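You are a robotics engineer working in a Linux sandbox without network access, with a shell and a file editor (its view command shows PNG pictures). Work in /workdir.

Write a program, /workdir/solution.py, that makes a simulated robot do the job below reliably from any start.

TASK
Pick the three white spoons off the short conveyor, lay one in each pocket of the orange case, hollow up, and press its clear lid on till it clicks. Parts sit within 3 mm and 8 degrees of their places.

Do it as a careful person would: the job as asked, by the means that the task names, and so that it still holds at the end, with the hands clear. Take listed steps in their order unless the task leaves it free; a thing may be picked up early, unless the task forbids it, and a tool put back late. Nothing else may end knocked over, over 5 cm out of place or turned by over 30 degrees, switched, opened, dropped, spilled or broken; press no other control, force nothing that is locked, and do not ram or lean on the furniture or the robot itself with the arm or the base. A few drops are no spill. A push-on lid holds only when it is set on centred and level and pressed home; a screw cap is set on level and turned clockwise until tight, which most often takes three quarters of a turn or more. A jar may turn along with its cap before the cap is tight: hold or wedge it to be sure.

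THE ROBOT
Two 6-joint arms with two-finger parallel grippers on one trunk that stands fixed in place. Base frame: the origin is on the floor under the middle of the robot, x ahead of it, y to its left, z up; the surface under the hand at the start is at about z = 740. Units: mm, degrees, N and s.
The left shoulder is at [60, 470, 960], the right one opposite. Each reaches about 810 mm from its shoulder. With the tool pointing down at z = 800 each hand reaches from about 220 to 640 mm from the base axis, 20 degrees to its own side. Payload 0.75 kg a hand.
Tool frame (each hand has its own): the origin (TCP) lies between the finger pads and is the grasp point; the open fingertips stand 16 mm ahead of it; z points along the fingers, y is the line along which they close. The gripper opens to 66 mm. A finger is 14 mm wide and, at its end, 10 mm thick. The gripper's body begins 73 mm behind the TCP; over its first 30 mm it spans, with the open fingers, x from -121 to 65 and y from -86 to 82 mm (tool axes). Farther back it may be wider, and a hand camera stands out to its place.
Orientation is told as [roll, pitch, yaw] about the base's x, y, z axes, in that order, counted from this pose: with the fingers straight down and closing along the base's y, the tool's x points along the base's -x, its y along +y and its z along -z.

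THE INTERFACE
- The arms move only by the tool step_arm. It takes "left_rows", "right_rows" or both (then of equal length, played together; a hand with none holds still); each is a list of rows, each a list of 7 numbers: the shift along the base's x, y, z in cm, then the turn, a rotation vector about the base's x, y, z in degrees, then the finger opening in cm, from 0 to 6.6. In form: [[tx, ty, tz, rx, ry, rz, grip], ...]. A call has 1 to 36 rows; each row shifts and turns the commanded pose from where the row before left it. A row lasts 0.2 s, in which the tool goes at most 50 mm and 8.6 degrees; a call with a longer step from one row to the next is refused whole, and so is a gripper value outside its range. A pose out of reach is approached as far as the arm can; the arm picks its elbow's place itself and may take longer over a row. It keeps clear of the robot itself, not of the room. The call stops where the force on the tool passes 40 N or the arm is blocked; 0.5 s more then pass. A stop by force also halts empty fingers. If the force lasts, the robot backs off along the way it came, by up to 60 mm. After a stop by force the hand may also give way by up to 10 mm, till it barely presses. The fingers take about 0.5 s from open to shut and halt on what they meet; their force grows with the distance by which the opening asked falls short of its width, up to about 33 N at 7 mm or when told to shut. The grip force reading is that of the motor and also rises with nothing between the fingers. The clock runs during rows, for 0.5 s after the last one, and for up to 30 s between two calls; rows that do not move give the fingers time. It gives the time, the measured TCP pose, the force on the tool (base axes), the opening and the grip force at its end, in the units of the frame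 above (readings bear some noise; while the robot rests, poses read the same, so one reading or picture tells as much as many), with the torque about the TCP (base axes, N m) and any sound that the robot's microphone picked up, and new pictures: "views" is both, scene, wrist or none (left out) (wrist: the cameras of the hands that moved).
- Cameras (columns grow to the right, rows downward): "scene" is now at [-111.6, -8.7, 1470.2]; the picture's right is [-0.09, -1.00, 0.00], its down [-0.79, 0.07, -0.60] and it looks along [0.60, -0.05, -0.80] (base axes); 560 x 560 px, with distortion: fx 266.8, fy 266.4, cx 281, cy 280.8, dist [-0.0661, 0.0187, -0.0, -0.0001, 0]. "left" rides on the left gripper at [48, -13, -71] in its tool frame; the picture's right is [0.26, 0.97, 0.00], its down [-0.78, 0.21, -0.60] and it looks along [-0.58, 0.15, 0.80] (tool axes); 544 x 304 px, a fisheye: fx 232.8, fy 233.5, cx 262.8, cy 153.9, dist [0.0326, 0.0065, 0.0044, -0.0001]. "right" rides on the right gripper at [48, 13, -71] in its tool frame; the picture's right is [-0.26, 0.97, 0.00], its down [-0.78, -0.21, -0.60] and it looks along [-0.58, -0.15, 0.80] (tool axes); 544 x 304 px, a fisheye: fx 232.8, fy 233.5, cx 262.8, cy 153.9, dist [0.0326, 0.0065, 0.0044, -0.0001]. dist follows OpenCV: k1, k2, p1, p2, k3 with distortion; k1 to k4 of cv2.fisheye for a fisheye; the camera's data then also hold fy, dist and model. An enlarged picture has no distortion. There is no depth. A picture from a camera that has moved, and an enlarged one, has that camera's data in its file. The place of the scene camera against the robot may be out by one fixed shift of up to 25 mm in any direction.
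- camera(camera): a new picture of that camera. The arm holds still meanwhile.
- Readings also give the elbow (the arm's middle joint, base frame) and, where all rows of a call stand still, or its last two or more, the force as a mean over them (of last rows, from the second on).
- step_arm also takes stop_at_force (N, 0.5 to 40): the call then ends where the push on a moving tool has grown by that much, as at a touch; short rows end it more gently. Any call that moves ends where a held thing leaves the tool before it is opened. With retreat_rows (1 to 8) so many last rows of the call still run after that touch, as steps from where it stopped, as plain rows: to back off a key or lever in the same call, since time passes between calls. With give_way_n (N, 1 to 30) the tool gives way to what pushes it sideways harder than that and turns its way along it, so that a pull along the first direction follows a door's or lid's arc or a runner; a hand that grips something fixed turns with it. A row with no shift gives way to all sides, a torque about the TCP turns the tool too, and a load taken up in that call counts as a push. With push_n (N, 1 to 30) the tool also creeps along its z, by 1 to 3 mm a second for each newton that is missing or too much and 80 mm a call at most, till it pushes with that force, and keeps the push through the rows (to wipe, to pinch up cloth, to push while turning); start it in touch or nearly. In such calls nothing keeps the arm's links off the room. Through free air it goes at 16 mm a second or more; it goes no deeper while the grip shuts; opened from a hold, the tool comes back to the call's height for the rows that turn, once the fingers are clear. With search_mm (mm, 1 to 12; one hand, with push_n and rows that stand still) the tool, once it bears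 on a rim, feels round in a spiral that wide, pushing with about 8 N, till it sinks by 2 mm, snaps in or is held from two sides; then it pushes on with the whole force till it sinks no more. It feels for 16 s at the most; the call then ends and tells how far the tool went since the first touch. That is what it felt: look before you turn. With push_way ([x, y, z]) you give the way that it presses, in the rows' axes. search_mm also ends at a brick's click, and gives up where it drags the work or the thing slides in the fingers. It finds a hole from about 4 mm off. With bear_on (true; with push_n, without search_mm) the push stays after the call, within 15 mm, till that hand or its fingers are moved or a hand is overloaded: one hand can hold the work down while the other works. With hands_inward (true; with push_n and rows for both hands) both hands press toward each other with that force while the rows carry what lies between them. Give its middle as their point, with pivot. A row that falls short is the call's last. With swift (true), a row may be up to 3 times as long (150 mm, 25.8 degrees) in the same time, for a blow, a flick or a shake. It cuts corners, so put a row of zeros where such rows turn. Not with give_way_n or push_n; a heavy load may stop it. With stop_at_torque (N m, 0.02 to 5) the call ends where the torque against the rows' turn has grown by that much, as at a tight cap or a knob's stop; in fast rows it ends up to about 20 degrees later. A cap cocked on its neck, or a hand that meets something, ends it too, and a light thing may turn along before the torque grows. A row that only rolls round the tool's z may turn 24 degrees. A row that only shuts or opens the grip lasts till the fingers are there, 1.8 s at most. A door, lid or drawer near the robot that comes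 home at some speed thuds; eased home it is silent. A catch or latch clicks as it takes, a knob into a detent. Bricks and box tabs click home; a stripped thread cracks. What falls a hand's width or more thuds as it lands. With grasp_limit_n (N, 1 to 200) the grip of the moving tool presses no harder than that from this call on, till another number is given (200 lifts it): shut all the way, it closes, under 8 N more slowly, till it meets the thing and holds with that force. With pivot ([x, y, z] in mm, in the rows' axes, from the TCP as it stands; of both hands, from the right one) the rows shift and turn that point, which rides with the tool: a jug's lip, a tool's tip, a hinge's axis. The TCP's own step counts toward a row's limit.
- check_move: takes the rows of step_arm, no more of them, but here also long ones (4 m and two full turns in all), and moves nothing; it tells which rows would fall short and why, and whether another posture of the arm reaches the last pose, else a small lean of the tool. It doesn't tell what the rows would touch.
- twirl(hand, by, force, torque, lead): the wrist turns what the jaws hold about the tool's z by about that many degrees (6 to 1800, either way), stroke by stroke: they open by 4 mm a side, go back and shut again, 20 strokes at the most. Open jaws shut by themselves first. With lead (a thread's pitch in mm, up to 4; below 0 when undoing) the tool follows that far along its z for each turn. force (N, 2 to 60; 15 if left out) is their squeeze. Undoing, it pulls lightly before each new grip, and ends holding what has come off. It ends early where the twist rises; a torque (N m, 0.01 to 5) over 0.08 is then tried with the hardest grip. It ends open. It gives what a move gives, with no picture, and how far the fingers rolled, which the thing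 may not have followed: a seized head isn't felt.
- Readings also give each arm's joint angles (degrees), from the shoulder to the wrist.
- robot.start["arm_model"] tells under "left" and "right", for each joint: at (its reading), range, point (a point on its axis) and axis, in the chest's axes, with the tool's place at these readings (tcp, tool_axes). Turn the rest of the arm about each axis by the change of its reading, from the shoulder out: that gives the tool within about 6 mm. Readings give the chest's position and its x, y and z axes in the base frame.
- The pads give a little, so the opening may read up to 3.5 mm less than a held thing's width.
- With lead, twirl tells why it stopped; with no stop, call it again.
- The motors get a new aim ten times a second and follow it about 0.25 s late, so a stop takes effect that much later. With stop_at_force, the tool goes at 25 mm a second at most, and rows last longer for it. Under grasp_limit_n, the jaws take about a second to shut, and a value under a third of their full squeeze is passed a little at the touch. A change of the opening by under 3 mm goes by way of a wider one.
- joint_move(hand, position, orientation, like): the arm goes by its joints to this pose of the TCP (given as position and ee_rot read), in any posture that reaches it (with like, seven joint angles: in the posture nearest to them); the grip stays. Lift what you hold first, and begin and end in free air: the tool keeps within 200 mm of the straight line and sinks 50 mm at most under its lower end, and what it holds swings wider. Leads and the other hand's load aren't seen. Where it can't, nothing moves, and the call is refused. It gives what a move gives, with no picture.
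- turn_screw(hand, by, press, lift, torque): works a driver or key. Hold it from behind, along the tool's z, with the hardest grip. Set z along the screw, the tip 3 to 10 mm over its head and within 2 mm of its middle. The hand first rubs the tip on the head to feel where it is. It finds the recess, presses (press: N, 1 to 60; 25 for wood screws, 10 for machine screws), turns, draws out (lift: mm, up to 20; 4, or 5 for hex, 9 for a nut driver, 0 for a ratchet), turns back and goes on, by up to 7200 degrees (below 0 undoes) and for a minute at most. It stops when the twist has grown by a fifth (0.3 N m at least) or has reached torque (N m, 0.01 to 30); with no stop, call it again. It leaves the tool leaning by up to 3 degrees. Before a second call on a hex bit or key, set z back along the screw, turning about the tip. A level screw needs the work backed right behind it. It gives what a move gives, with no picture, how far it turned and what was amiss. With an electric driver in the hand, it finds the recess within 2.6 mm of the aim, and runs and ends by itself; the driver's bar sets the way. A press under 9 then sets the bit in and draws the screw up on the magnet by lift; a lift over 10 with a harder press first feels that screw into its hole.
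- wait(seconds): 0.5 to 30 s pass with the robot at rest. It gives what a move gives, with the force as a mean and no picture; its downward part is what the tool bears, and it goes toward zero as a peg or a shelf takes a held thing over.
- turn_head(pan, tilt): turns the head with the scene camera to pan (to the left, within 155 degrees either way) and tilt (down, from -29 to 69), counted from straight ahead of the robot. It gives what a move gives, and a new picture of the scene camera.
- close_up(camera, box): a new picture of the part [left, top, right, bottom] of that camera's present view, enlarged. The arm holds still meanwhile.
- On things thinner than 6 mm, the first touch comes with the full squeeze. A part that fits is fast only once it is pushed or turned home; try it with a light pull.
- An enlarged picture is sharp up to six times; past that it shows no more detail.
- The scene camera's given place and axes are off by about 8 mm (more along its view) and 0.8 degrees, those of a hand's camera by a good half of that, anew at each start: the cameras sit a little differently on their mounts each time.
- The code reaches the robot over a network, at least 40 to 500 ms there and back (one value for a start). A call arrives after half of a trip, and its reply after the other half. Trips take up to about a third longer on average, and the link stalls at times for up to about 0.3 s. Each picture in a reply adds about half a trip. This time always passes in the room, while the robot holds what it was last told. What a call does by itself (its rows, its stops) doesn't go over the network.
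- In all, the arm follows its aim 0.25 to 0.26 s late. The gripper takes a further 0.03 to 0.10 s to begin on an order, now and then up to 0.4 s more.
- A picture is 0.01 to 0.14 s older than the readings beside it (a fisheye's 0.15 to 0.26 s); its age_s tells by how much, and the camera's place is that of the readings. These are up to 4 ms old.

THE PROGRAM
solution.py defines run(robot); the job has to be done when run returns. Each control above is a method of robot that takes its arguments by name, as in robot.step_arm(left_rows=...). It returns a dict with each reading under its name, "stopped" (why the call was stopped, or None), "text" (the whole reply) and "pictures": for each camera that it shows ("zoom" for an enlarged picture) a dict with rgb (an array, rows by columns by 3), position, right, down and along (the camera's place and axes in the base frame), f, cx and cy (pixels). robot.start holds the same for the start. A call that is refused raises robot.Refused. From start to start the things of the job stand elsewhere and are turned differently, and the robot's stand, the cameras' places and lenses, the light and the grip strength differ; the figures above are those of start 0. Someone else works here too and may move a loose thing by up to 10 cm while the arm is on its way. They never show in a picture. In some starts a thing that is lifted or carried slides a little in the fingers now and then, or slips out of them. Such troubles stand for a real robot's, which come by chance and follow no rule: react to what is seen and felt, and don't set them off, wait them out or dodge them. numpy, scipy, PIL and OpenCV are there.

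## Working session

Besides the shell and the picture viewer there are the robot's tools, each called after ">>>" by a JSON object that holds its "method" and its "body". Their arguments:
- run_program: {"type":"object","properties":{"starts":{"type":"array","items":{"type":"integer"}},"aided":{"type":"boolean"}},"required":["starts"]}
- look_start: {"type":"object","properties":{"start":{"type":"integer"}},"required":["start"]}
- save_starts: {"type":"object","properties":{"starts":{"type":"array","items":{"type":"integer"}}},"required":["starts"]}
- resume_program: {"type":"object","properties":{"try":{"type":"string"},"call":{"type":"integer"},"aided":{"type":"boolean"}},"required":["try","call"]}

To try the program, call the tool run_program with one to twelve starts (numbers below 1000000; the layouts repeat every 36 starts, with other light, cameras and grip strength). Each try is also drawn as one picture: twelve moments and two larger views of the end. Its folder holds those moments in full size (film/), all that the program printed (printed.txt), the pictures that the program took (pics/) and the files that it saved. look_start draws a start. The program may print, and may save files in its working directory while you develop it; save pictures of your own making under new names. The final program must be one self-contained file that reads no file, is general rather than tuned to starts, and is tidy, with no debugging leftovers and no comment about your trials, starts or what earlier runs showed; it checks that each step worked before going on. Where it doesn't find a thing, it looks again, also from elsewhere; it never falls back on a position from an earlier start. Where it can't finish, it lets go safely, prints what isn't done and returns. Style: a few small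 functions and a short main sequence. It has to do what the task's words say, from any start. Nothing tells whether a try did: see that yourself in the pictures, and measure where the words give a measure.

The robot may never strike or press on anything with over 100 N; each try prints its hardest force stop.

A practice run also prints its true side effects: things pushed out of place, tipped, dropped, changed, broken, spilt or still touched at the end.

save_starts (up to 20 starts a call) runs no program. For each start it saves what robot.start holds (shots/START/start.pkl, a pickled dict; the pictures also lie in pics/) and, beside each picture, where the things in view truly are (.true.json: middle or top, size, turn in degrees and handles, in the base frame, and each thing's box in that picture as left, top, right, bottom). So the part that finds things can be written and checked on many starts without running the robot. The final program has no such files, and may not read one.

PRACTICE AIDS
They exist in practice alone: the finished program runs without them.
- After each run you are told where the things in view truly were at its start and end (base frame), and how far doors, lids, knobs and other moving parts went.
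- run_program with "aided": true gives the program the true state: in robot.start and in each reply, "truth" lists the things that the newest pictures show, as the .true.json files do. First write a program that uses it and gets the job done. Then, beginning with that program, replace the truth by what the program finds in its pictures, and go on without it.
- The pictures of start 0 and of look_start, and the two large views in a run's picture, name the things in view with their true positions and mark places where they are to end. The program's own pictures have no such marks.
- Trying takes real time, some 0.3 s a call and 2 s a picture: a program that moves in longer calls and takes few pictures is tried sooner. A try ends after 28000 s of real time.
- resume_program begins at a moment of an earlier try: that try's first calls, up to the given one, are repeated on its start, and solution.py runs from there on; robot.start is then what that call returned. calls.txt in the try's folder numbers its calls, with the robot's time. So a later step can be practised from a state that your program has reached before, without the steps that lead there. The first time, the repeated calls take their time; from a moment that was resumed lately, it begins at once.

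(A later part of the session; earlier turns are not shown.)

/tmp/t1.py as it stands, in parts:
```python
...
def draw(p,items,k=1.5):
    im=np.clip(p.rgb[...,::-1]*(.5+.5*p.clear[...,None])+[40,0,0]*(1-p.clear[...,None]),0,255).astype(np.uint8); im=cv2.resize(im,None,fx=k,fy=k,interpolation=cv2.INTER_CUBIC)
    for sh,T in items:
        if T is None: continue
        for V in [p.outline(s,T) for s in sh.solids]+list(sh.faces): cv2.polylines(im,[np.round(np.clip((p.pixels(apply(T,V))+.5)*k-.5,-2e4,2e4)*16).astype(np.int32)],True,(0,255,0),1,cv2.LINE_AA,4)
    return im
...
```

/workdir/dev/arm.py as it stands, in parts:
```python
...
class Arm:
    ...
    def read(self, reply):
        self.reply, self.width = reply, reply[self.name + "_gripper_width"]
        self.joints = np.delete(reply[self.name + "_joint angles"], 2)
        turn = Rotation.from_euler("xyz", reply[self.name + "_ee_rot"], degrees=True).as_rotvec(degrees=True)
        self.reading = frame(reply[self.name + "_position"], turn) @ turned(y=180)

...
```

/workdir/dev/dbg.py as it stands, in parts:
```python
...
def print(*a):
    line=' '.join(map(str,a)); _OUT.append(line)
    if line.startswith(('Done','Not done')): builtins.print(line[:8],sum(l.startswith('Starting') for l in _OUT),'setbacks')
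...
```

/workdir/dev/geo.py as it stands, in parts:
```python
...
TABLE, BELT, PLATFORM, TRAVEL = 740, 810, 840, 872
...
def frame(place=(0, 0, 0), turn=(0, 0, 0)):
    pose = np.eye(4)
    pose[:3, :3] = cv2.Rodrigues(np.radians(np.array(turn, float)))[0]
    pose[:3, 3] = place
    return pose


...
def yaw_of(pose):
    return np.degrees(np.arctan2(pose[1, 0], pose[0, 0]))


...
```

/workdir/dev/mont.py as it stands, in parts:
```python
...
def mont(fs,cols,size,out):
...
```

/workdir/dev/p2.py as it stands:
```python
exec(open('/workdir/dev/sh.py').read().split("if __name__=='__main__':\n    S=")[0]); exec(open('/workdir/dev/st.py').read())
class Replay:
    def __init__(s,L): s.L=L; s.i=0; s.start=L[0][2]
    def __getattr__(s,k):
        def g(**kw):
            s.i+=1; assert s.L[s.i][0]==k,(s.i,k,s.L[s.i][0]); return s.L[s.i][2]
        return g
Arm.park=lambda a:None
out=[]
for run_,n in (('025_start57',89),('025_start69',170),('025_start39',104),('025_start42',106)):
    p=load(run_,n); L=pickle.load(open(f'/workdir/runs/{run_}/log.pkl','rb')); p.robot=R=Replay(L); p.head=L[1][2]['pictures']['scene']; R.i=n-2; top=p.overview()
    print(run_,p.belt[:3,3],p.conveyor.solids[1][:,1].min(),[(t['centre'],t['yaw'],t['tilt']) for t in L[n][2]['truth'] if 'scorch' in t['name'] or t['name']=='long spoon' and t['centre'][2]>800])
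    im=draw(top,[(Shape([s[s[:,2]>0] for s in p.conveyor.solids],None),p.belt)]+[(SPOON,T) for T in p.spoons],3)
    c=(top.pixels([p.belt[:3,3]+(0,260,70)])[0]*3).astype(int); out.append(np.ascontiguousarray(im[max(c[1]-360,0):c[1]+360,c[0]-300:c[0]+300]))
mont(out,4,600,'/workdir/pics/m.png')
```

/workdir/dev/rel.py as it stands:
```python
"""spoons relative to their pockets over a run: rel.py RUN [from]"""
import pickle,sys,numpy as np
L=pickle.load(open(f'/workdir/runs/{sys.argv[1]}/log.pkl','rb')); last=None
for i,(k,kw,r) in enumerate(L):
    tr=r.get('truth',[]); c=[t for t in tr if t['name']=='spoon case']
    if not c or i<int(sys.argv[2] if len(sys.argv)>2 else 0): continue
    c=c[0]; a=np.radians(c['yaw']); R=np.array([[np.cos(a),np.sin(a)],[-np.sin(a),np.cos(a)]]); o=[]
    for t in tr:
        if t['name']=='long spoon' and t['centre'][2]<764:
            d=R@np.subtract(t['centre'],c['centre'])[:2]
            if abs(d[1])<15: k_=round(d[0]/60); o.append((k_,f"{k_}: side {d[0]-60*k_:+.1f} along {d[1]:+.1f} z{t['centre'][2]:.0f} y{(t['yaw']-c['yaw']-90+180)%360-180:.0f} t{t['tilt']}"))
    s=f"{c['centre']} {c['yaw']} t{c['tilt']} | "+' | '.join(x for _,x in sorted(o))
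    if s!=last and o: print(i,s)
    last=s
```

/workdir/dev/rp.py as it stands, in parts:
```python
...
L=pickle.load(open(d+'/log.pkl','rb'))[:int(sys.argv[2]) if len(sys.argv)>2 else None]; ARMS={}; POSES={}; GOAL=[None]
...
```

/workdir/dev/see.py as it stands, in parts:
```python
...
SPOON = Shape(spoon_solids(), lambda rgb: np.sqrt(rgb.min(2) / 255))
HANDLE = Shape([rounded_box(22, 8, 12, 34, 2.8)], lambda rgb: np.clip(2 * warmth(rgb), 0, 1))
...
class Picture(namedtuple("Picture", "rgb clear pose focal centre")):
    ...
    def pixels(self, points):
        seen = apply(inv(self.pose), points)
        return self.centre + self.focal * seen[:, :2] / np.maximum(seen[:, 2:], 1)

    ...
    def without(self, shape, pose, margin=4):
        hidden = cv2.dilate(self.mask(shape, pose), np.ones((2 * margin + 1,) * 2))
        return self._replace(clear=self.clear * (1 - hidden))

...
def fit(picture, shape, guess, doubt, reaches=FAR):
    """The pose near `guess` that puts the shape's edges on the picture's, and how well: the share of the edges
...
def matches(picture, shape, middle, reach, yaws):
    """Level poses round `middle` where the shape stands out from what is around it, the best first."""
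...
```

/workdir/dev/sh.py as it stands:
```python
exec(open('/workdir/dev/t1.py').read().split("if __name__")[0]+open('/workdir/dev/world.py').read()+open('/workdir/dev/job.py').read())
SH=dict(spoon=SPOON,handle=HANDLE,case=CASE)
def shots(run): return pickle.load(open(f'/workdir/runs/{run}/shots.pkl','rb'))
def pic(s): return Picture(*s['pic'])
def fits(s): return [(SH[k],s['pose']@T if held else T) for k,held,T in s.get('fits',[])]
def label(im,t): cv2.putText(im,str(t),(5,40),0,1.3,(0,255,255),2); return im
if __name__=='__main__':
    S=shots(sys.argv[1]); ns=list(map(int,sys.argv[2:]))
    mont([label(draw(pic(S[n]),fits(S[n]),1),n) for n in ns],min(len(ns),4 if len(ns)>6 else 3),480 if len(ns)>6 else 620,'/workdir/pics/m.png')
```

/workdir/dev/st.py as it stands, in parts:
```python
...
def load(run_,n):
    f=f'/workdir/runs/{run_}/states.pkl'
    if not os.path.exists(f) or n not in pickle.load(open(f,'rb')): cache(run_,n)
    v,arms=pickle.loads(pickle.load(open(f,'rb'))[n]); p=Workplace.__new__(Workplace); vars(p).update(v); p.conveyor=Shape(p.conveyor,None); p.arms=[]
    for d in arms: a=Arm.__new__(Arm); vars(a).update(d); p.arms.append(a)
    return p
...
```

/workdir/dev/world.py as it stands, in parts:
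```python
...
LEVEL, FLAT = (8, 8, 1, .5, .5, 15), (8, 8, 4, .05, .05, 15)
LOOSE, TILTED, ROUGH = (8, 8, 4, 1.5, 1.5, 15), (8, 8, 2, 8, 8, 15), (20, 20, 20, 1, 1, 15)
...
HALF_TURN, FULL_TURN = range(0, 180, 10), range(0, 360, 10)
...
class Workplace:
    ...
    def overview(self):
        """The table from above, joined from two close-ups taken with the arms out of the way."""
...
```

View /workdir/pics/m.png

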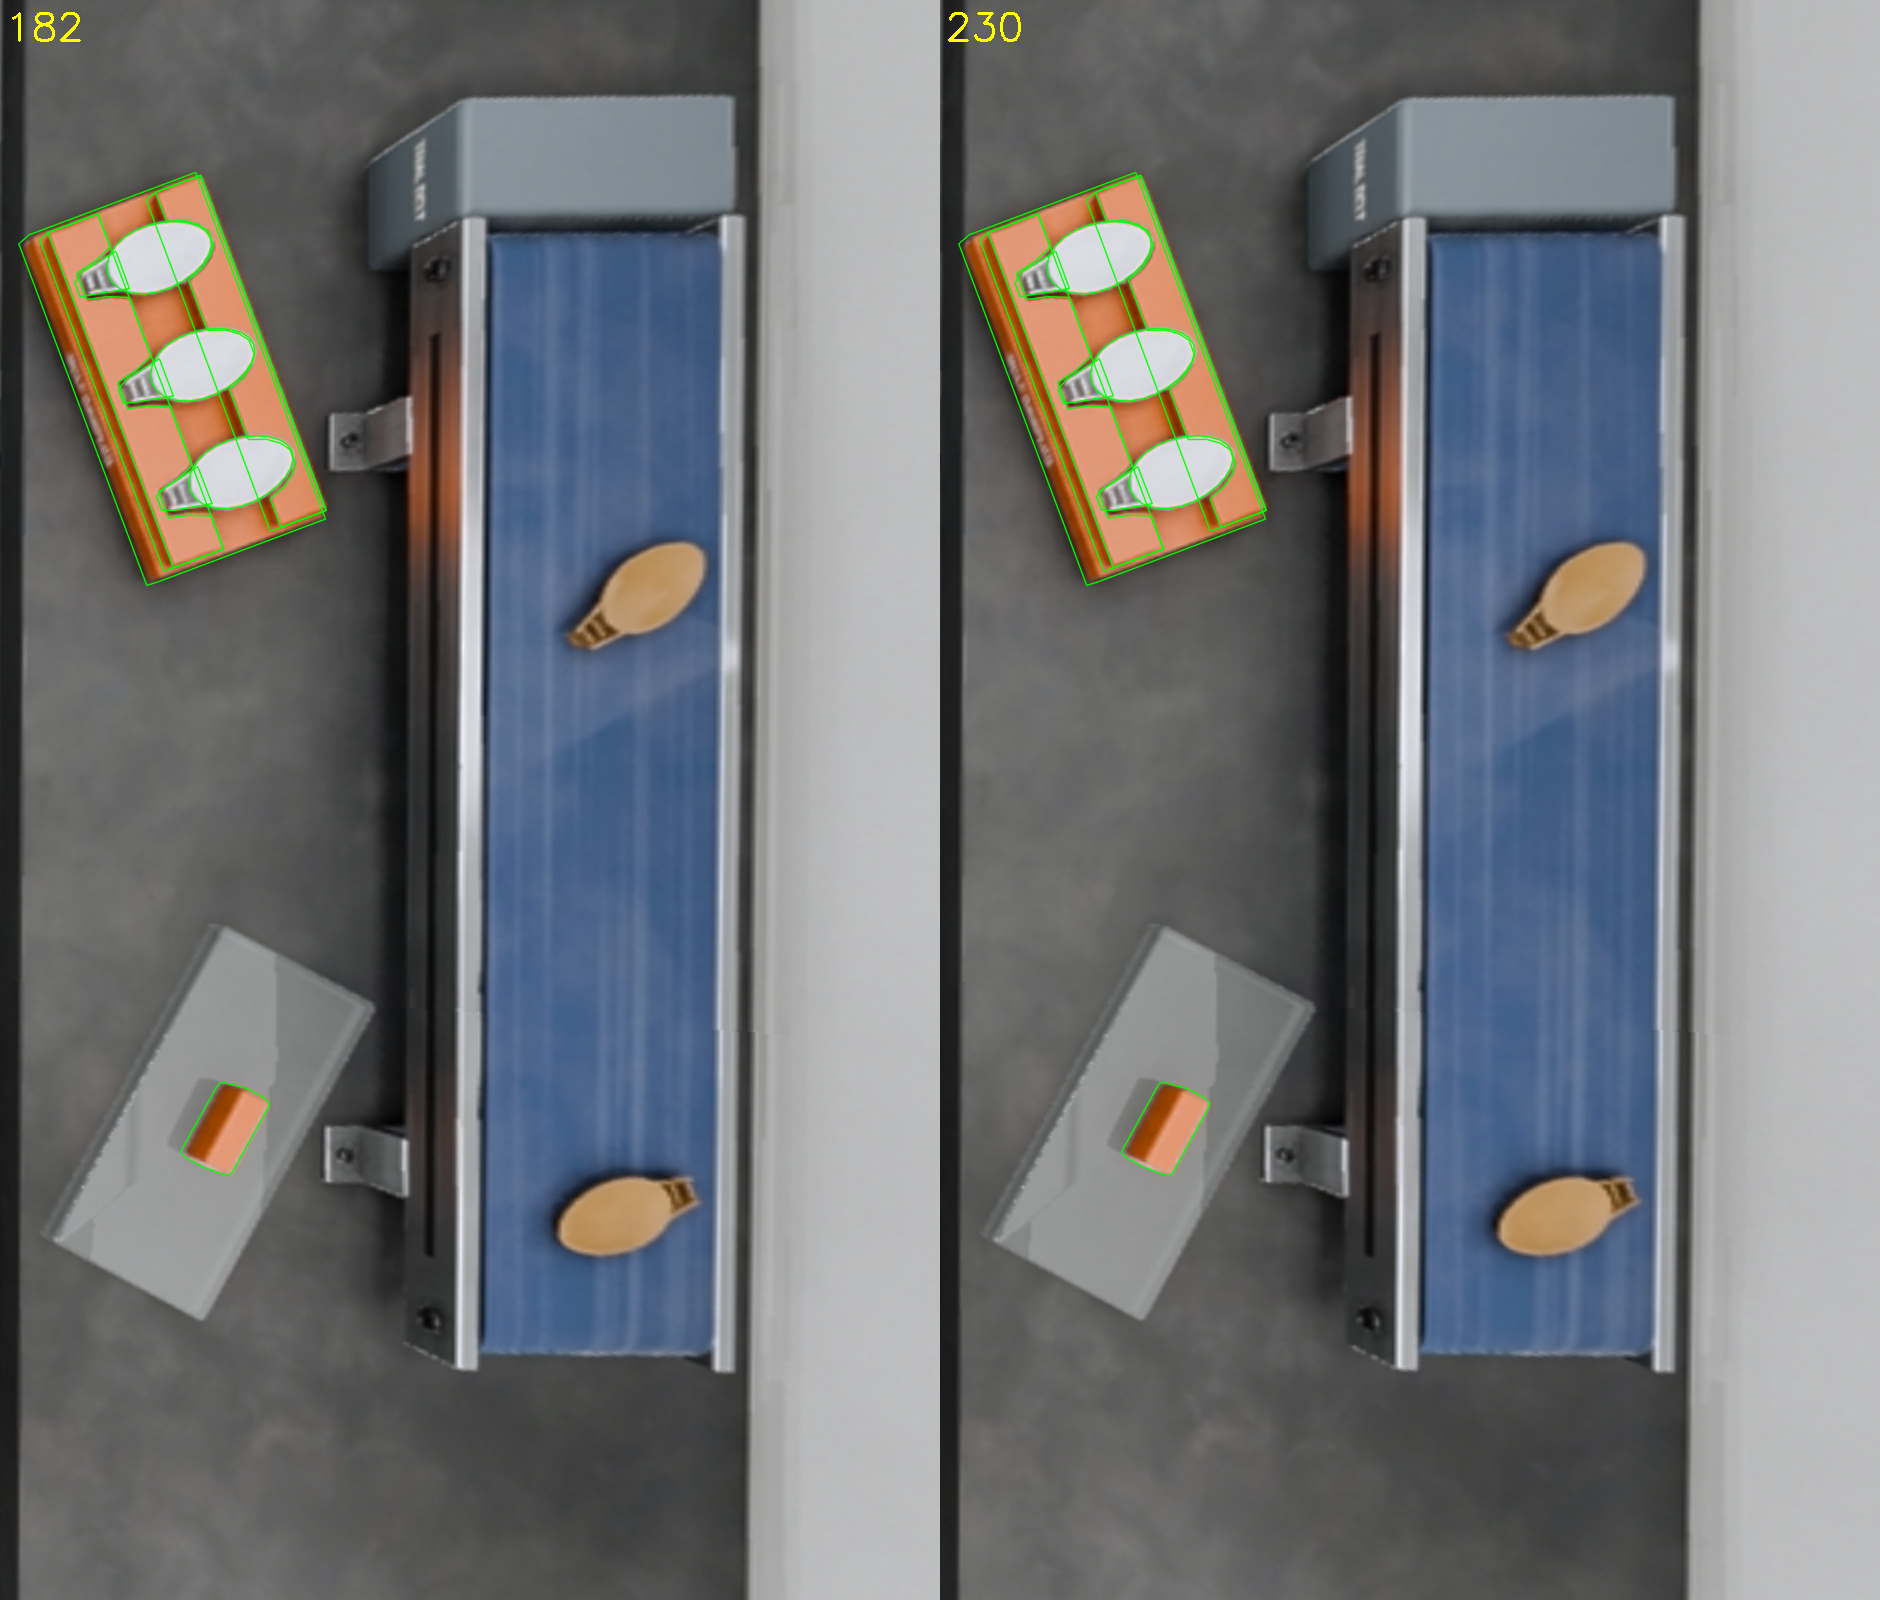

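```bash
cd /workdir; export OMP_NUM_THREADS=1; (python3 dev/rp.py 027_start53 185; python3 dev/rp.py 027_start61) & (python3 dev/rp.py 027_start50 196; python3 dev/st.py 027_start50 182); wait; cat > dev/p4.py <<'E'
exec(open('/workdir/dev/p2.py').read().split("out=[]")[0])
run_,n='027_start50',182
p=load(run_,n); L=pickle.load(open(f'/workdir/runs/{run_}/log.pkl','rb')); p.robot=R=Replay(L); p.head=L[1][2]['pictures']['scene']; R.i=n-2; top=p.overview(); S=shots(run_); out=[]
for k,P in [(n,top)]+[(k,pic(S[k])) for k in S if 182<k<194]:
    b=P.without(p.conveyor,p.belt)
    print(k,[(g[:2,3].round().tolist(),round(fit(b,HANDLE,g,LEVEL)[1],2),round(fit(b,HANDLE,g,LOOSE)[1],2)) for g in islice(matches(b,HANDLE,(380,0,TABLE),(170,500),HALF_TURN),5)])
    if k>n: out.append(label(draw(b,[(HANDLE,frame((345,-172,740),(0,0,62)))],1),k))
S=shots('027_start53')
for k in (172,178,184):
    if k in S: out.append(label(draw(pic(S[k]),[(HANDLE,frame((423,-62,740),(0,0,82)))],1),k))
mont(out,4,480,'/workdir/pics/m.png')
E
python3 dev/p4.py; grep -A3 "plan.*lid" runs/027_start53/dbg.txt | cut -c1-180 | head -12; tail -12 runs/027_start64/dbg.txt | cut -c1-200
```

```text
stopped IndexError('list index out of range')
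182 [([346.0, -175.0], np.float64(0.47), np.float64(0.58)), ([370.0, 151.0], np.float64(0.34), np.float64(0.34)), ([308.0, 314.0], np.float64(0.51), np.float64(0.51)), ([264.0, 295.0], np.float64(0.37), np.float64(0.37)), ([308.0, 139.0], np.float64(0.38), np.float64(0.38))]
184 [([335.0, 326.0], np.float64(0.12), np.float64(0.12)), ([345.0, 300.0], np.float64(0.09), np.float64(0.07)), ([392.0, 173.0], np.float64(0.08), np.float64(0.1)), ([362.0, 228.0], np.float64(0.06), np.float64(0.06)), ([387.0, 196.0], np.float64(0.09), np.float64(0.09))]
186 [([326.0, 215.0], np.float64(0.25), np.float64(0.18)), ([375.0, 166.0], np.float64(0.18), np.float64(0.19)), ([328.0, 151.0], np.float64(0.01), np.float64(0.01)), ([353.0, 227.0], np.float64(0.14), np.float64(0.14)), ([383.0, 190.0], np.float64(0.03), np.float64(0.08))]
189 []
191 [([340.0, -200.0], 0, 0), ([336.0, -176.0], 0, 0), ([360.0, -186.0], np.float64(0.0), np.float64(0.0))]
plan 170 lid right cost 1.7 from (423.2 -59.8 740.0 y82.4 r-0.0 p-0.0) lean 10 roll 0 to (365.8 -35.0 740.0 y90.0 r0.0 p0.0) None
    172 FAILED spot case lid expected (423.2 -59.8 740.0 y82.4 r-0.0 p-0.0) last (452.5 9.0 753.9 y-93.0 r-0.1 p-0.8) 0.05 true [419.0, -64.0, 757.0] y-98.0 t0
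Starting the step again: a thing is no longer where it was
survey 176 428.5 case (378.1 179.0 740.0 y-88.1 r0.1 p0.0) lid (423.2 -59.8 740.0 y82.2 r-0.0 p-0.0) [] {0, 1, 2}
plan 176 lid right cost 2.0 from (423.2 -59.8 740.0 y82.2 r-0.0 p-0.0) lean -0 roll 0 to (365.8 -35.0 740.0 y90.0 r0.0 p0.0) None
    178 FAILED spot case lid expected (423.2 -59.8 740.0 y82.2 r-0.0 p-0.0) last (312.1 241.9 740.1 y84.8 r-0.0 p1.1) 0.11 true [419.0, -64.0, 757.0] y-98.0 t0
Starting the step again: a thing is no longer where it was
survey 182 451.6 case (378.1 179.0 740.0 y-88.1 r0.1 p0.0) lid (423.2 -59.8 740.0 y82.5 r-0.0 p-0.0) [] {0, 1, 2}
plan 182 lid right cost 2.2 from (423.2 -59.8 740.0 y82.5 r-0.0 p-0.0) lean -0 roll 0 to (366.2 -35.0 740.0 y90.0 r0.0 p0.0) None
    184 case lid (421.9 -64.2 739.6 y82.6 r0.0 p0.0) d [-1.3 -4.4 -0.4  0.2] 0.86 true [419.0, -64.0, 757.0] y-98.0 t0
    186 case lid (422.4 -63.1 738.7 y82.6 r-0.0 p-0.1) d [ 0.5  1.2 -1.  -0. ] 0.90 true [419.0, -64.0, 757.0] y-98.0 t0
      settle 189 3 [-0.3 -0.9 -1.  -0.3  0.4 -0.1] [-7.5, -10.3, 4.8]
    gripped 174 15.2 27.9
    177 held case lid [-0.4 -0.1  0.2 -0.   0.  -0. ] 0.92 true [351.0, 49.0, 874.0] y-70.0 t0
    177 spoon case (328.0 86.3 737.5 y-70.6 r0.1 p0.1) d [-1.3  1.3 -2.7  0.2] 0.64 true [338.0, 87.0, 750.0] y-70.0 t0
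    179 held case lid [-0.  0.  0.  0.  0. -0.] 0.92 true [338.0, 87.0, 832.0] y-70.0 t0
    179 spoon case (327.9 85.9 737.8 y-70.5 r0.1 p0.1) d [-0.1 -0.3  0.3  0. ] 0.53 true [338.0, 87.0, 750.0] y-70.0 t0
      settle 180 1 [-0.3 -0.8 -0.3 -0.3 -0.6 -0.4] [-3.6, -5.5, 0.1]
      settle 181 1 [ 0.3 -0.8  0.6  0.2  0.3 -0.2] [-9.1, -12.8, 2.0]
    hooked 184 [1. 1.] [-3.8  4.5  1.6  0.5  0.  -0.1] [8.7, 11.6, -3.2] true [334.0, 92.0, 750.0] y-70.0 t0 lid [-1.  0. 22.] 0.0 t0
  # 186 487.4  snap
    pressed 187 True [[5.3, 4.1, 13.6], [5.1, 4.3, 17.4]] [-0.9, -2.7, -1.1] true [331.0, 90.0, 750.0] y-71.0 t0 lid [ 0.  0. 21.] 0.0 t0
survey 193 501.6 case (321.5 88.3 739.9 y-70.9 r-0.1 p-0.0) lid (321.8 88.3 754.9 y-71.2 r-0.1 p-0.0) [] {0, 1, 2}
Done: the three white spoons are in the case and its lid has clicked on.
```

View /workdir/pics/m.png

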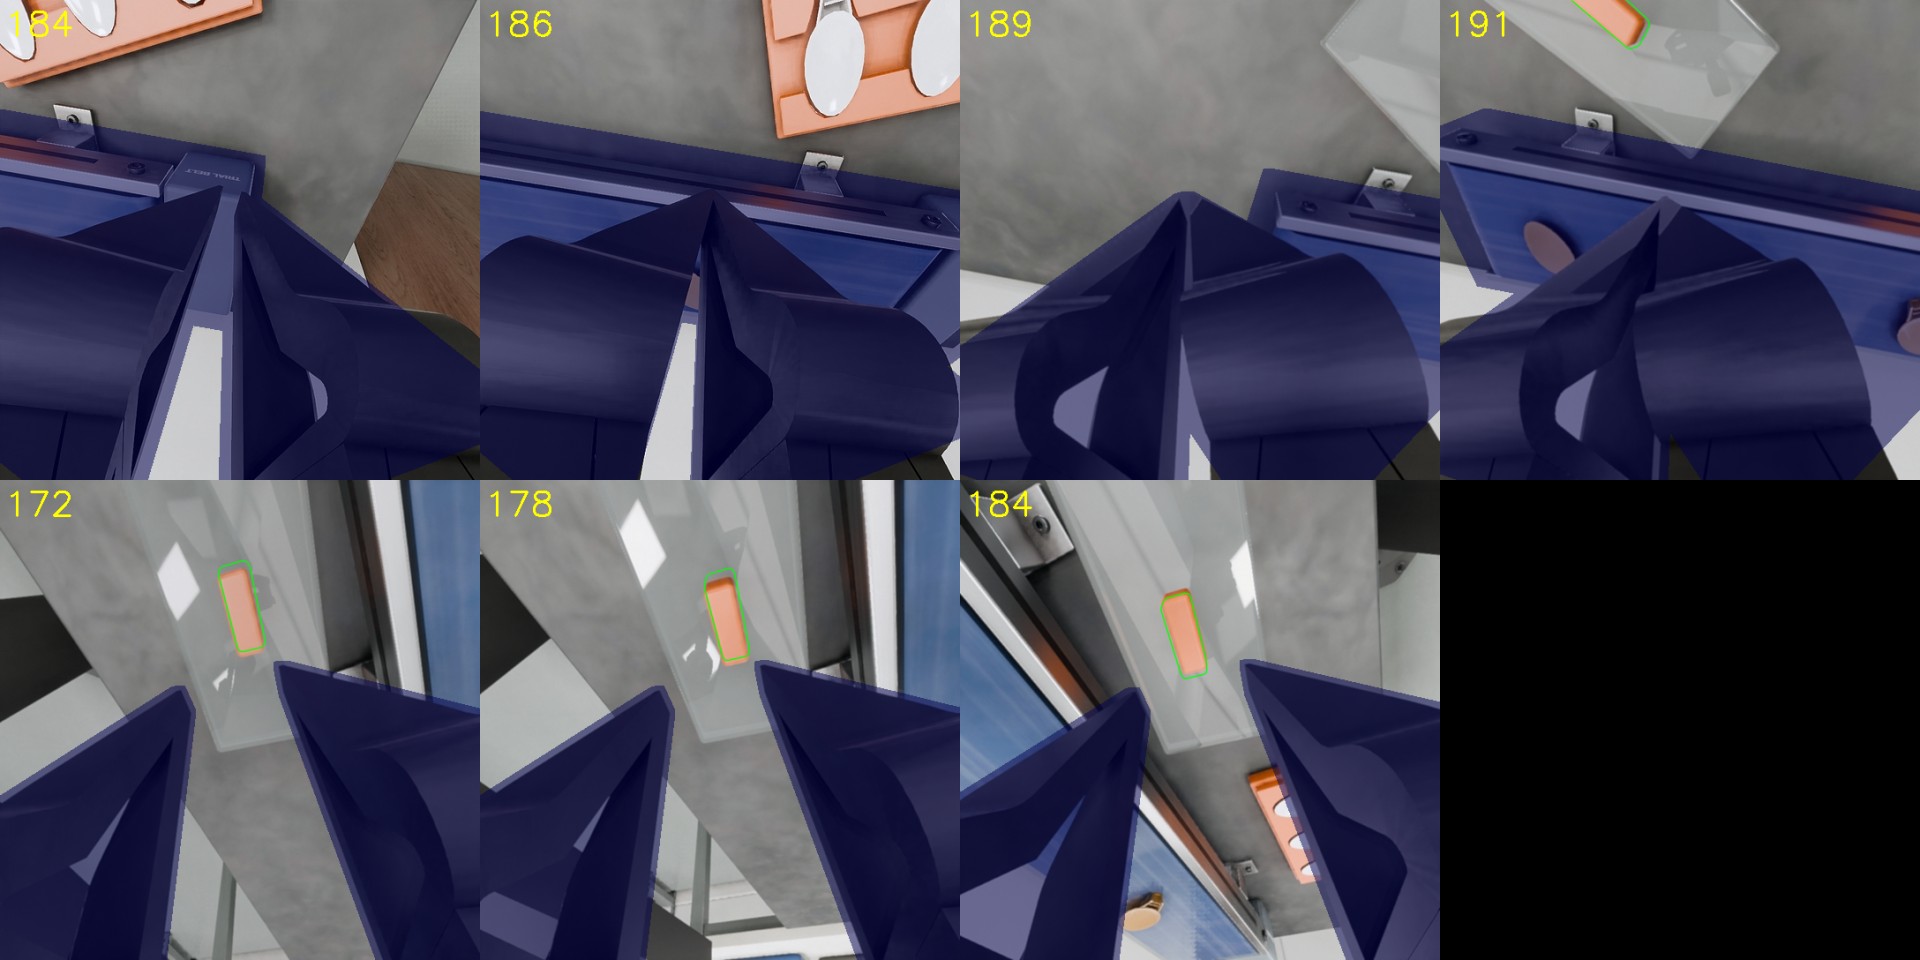

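```bash
cd /workdir; export OMP_NUM_THREADS=1; grep "survey\|slid\|plan\|Starting" runs/027_start64/dbg.txt | cut -c1-170; python3 dev/rel.py 027_start64 | cut -c1-200 | tail -14; python3 dev/st.py 027_start53 170 >/dev/null; cat > dev/p5.py <<'E'
exec(open('/workdir/dev/p2.py').read().split("out=[]")[0])
p=load('027_start53',170); S=shots('027_start53'); out=[]
for k in (172,178): out.append(label(draw(pic(S[k]).without(p.conveyor,p.belt),[],1),k))
run_,n='027_start61',126
p=load(run_,n); L=pickle.load(open(f'/workdir/runs/{run_}/log.pkl','rb')); p.robot=R=Replay(L); p.head=L[1][2]['pictures']['scene']; R.i=n-2; top=p.overview()
im=draw(top,[(SPOON,T) for T in p.spoons],3); c=(top.pixels([p.case[:3,3]])[0]*3).astype(int); out.append(np.ascontiguousarray(im[c[1]-350:c[1]+350,max(c[0]-300,0):c[0]+300]))
print([(T[:3,3].round(),round(yaw_of(T)),round(s,2)) for T,s in p.sightings if s>.25])
mont(out,3,500,'/workdir/pics/m.png')
E
python3 dev/p5.py
```

```text
survey 41 114.3 case (340.4 96.7 740.0 y-63.9 r-0.0 p0.0) lid (335.8 -171.5 740.0 y59.5 r-0.0 p-0.0) [(455, 229, 810), (486, -118, 810), (487, -6, 810)] set()
    slid 47 left (352.1 68.9 773.0 y26.3 r0.0 p10.0) [-27.3 -13.5   0. ]
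survey 51 152.4 case (327.3 89.4 740.1 y-70.7 r-0.0 p0.0) lid (336.0 -171.5 740.0 y59.2 r-0.0 p-0.0) [(455, 229, 810), (486, -118, 810), (487, -6, 810)] set()
plan 51 spoon left cost -0.1 from (454.9 228.7 809.9 y-117.2 r0.0 p-0.0) lean -0 roll 0 to (307.4 146.0 754.0 y19.3 r-0.0 p-0.0) 0
survey 72 202.7 case (327.2 89.4 740.1 y-70.7 r-0.0 p0.0) lid (336.0 -171.5 740.0 y59.2 r-0.0 p-0.0) [(486, -118, 810), (487, -6, 810)] {0}
plan 72 spoon right cost 0.3 from (486.0 -118.2 809.9 y66.6 r0.0 p0.0) lean 10 roll 0 to (347.1 32.8 754.1 y19.3 r-0.0 p-0.0) 1
survey 96 265.3 case (327.3 89.4 740.1 y-70.6 r0.0 p0.0) lid (335.9 -171.5 740.0 y59.3 r-0.0 p-0.0) [(487, -6, 810)] {0, 2}
plan 96 spoon right cost 2.6 from (486.9 -5.8 810.0 y-148.2 r0.0 p-0.0) lean 20 roll 0 to (451.6 25.0 810.0 y-90.0 r0.0 p0.0) None
survey 116 322.8 case (327.3 89.4 740.1 y-70.6 r-0.0 p0.0) lid (336.0 -171.5 740.0 y59.2 r-0.0 p-0.0) [(449, 23, 810)] {0, 2}
plan 116 spoon left cost 0.2 from (448.6 22.8 809.9 y-86.6 r0.0 p0.0) lean -10 roll 0 to (327.3 89.4 754.1 y19.4 r-0.0 p-0.0) 0
survey 140 374.8 case (329.3 85.0 740.1 y-70.7 r0.1 p0.1) lid (335.9 -171.4 740.0 y59.5 r-0.0 p-0.0) [] {0, 1, 2}
plan 140 lid right cost 2.6 from (335.9 -171.4 740.0 y59.5 r-0.0 p-0.0) lean -0 roll 0 to (319.6 -170.0 740.0 y90.0 r0.0 p0.0) None
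Starting the step again: a thing does not look as expected
survey 148 398.6 case (329.3 85.0 740.1 y-70.7 r0.0 p0.1) lid (329.2 -142.5 740.0 y59.9 r-0.0 p-0.0) [] {0, 1, 2}
plan 148 lid right cost 2.9 from (329.2 -142.5 740.0 y59.9 r-0.0 p-0.0) lean -10 roll 0 to (319.6 -140.0 740.0 y90.0 r0.0 p0.0) None
survey 167 444.3 case (329.3 85.0 740.1 y-70.8 r0.1 p0.1) lid (317.9 -137.9 740.0 y91.8 r-0.0 p-0.0) [] {0, 1, 2}
plan 167 lid right cost 0.7 from (317.9 -137.9 740.0 y91.8 r-0.0 p-0.0) lean 20 roll 0 to (329.3 85.0 755.1 y109.2 r-0.1 p-0.1) 1
survey 193 501.6 case (321.5 88.3 739.9 y-70.9 r-0.1 p-0.0) lid (321.8 88.3 754.9 y-71.2 r-0.1 p-0.0) [] {0, 1, 2}
66 [336.0, 91.0, 750.0] -70.0 t0 | -1: side +0.9 along +1.3 z758 y-1 t0
88 [336.0, 91.0, 750.0] -70.0 t0 | -1: side +0.9 along +1.3 z758 y-1 t0 | 1: side +0.7 along +0.2 z762 y0 t2
89 [336.0, 91.0, 750.0] -70.0 t0 | -1: side +0.9 along +1.3 z758 y-1 t0 | 1: side -0.2 along +0.6 z758 y-2 t0
132 [336.0, 91.0, 750.0] -70.0 t0 | -1: side +0.9 along +1.3 z758 y-1 t0 | 0: side +3.5 along +0.9 z763 y0 t2 | 1: side -0.2 along +0.6 z758 y-2 t0
133 [336.0, 91.0, 750.0] -70.0 t0 | -1: side +0.9 along +1.3 z758 y-1 t0 | 0: side +0.0 along +0.0 z760 y0 t2 | 1: side -0.2 along +0.6 z758 y-2 t0
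134 [339.0, 87.0, 750.0] -70.0 t0 | -1: side -0.4 along +0.7 z758 y5 t0 | 0: side +0.0 along +0.0 z758 y3 t0 | 1: side +0.1 along +1.5 z758 y4 t0
135 [338.0, 87.0, 750.0] -70.0 t0 | -1: side -0.1 along +1.6 z758 y5 t0 | 0: side -1.9 along +0.7 z758 y5 t0 | 1: side +0.1 along +1.5 z758 y4 t0
182 [338.0, 87.0, 750.0] -70.0 t0 | -1: side -1.3 along +1.0 z758 y5 t0 | 0: side -1.9 along +0.7 z758 y5 t0 | 1: side +0.1 along +1.5 z758 y4 t0
183 [336.0, 89.0, 750.0] -71.0 t0 | -1: side -1.0 along +0.9 z758 y5 t0 | 0: side -1.9 along +0.7 z758 y5 t0 | 1: side +0.1 along +2.6 z758 y4 t0
184 [334.0, 92.0, 750.0] -70.0 t0 | -1: side -1.3 along +1.0 z758 y4 t0 | 0: side -2.2 along -0.3 z758 y5 t0 | 1: side +0.1 along +1.5 z758 y3 t0
185 [333.0, 92.0, 750.0] -71.0 t0 | -1: side -0.1 along +0.6 z758 y5 t0 | 0: side -0.9 along +0.3 z758 y5 t0 | 1: side +0.1 along +2.6 z758 y4 t0
186 [333.0, 92.0, 750.0] -71.0 t0 | -1: side -0.1 along +0.6 z758 y5 t0 | 0: side -0.9 along +0.3 z758 y5 t0 | 1: side +1.1 along +2.2 z758 y4 t0
187 [331.0, 90.0, 750.0] -71.0 t0 | -1: side -1.0 along +0.9 z758 y5 t0 | 0: side -1.9 along +0.7 z758 y5 t0 | 1: side +0.1 along +2.6 z758 y4 t0
188 [331.0, 90.0, 750.0] -71.0 t0 | -1: side -1.4 along -0.0 z758 y5 t0 | 0: side -2.2 along -0.3 z758 y5 t0 | 1: side +0.1 along +2.6 z758 y4 t0
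stopped IndexError('list index out of range')
[(array([342.,  89., 754.]), 66, np.float64(0.56)), (array([347.,  99., 754.]), -111, np.float64(0.36)), (array([350., 201., 754.]), 179, np.float64(0.83)), (array([342., 201., 754.]), 0, np.float64(0.43)), (array([345., 143., 754.]), 179, np.float64(0.83)), (array([336., 143., 754.]), -2, np.float64(0.65)), (array([329., 210., 754.]), -42, np.float64(0.25))]
```

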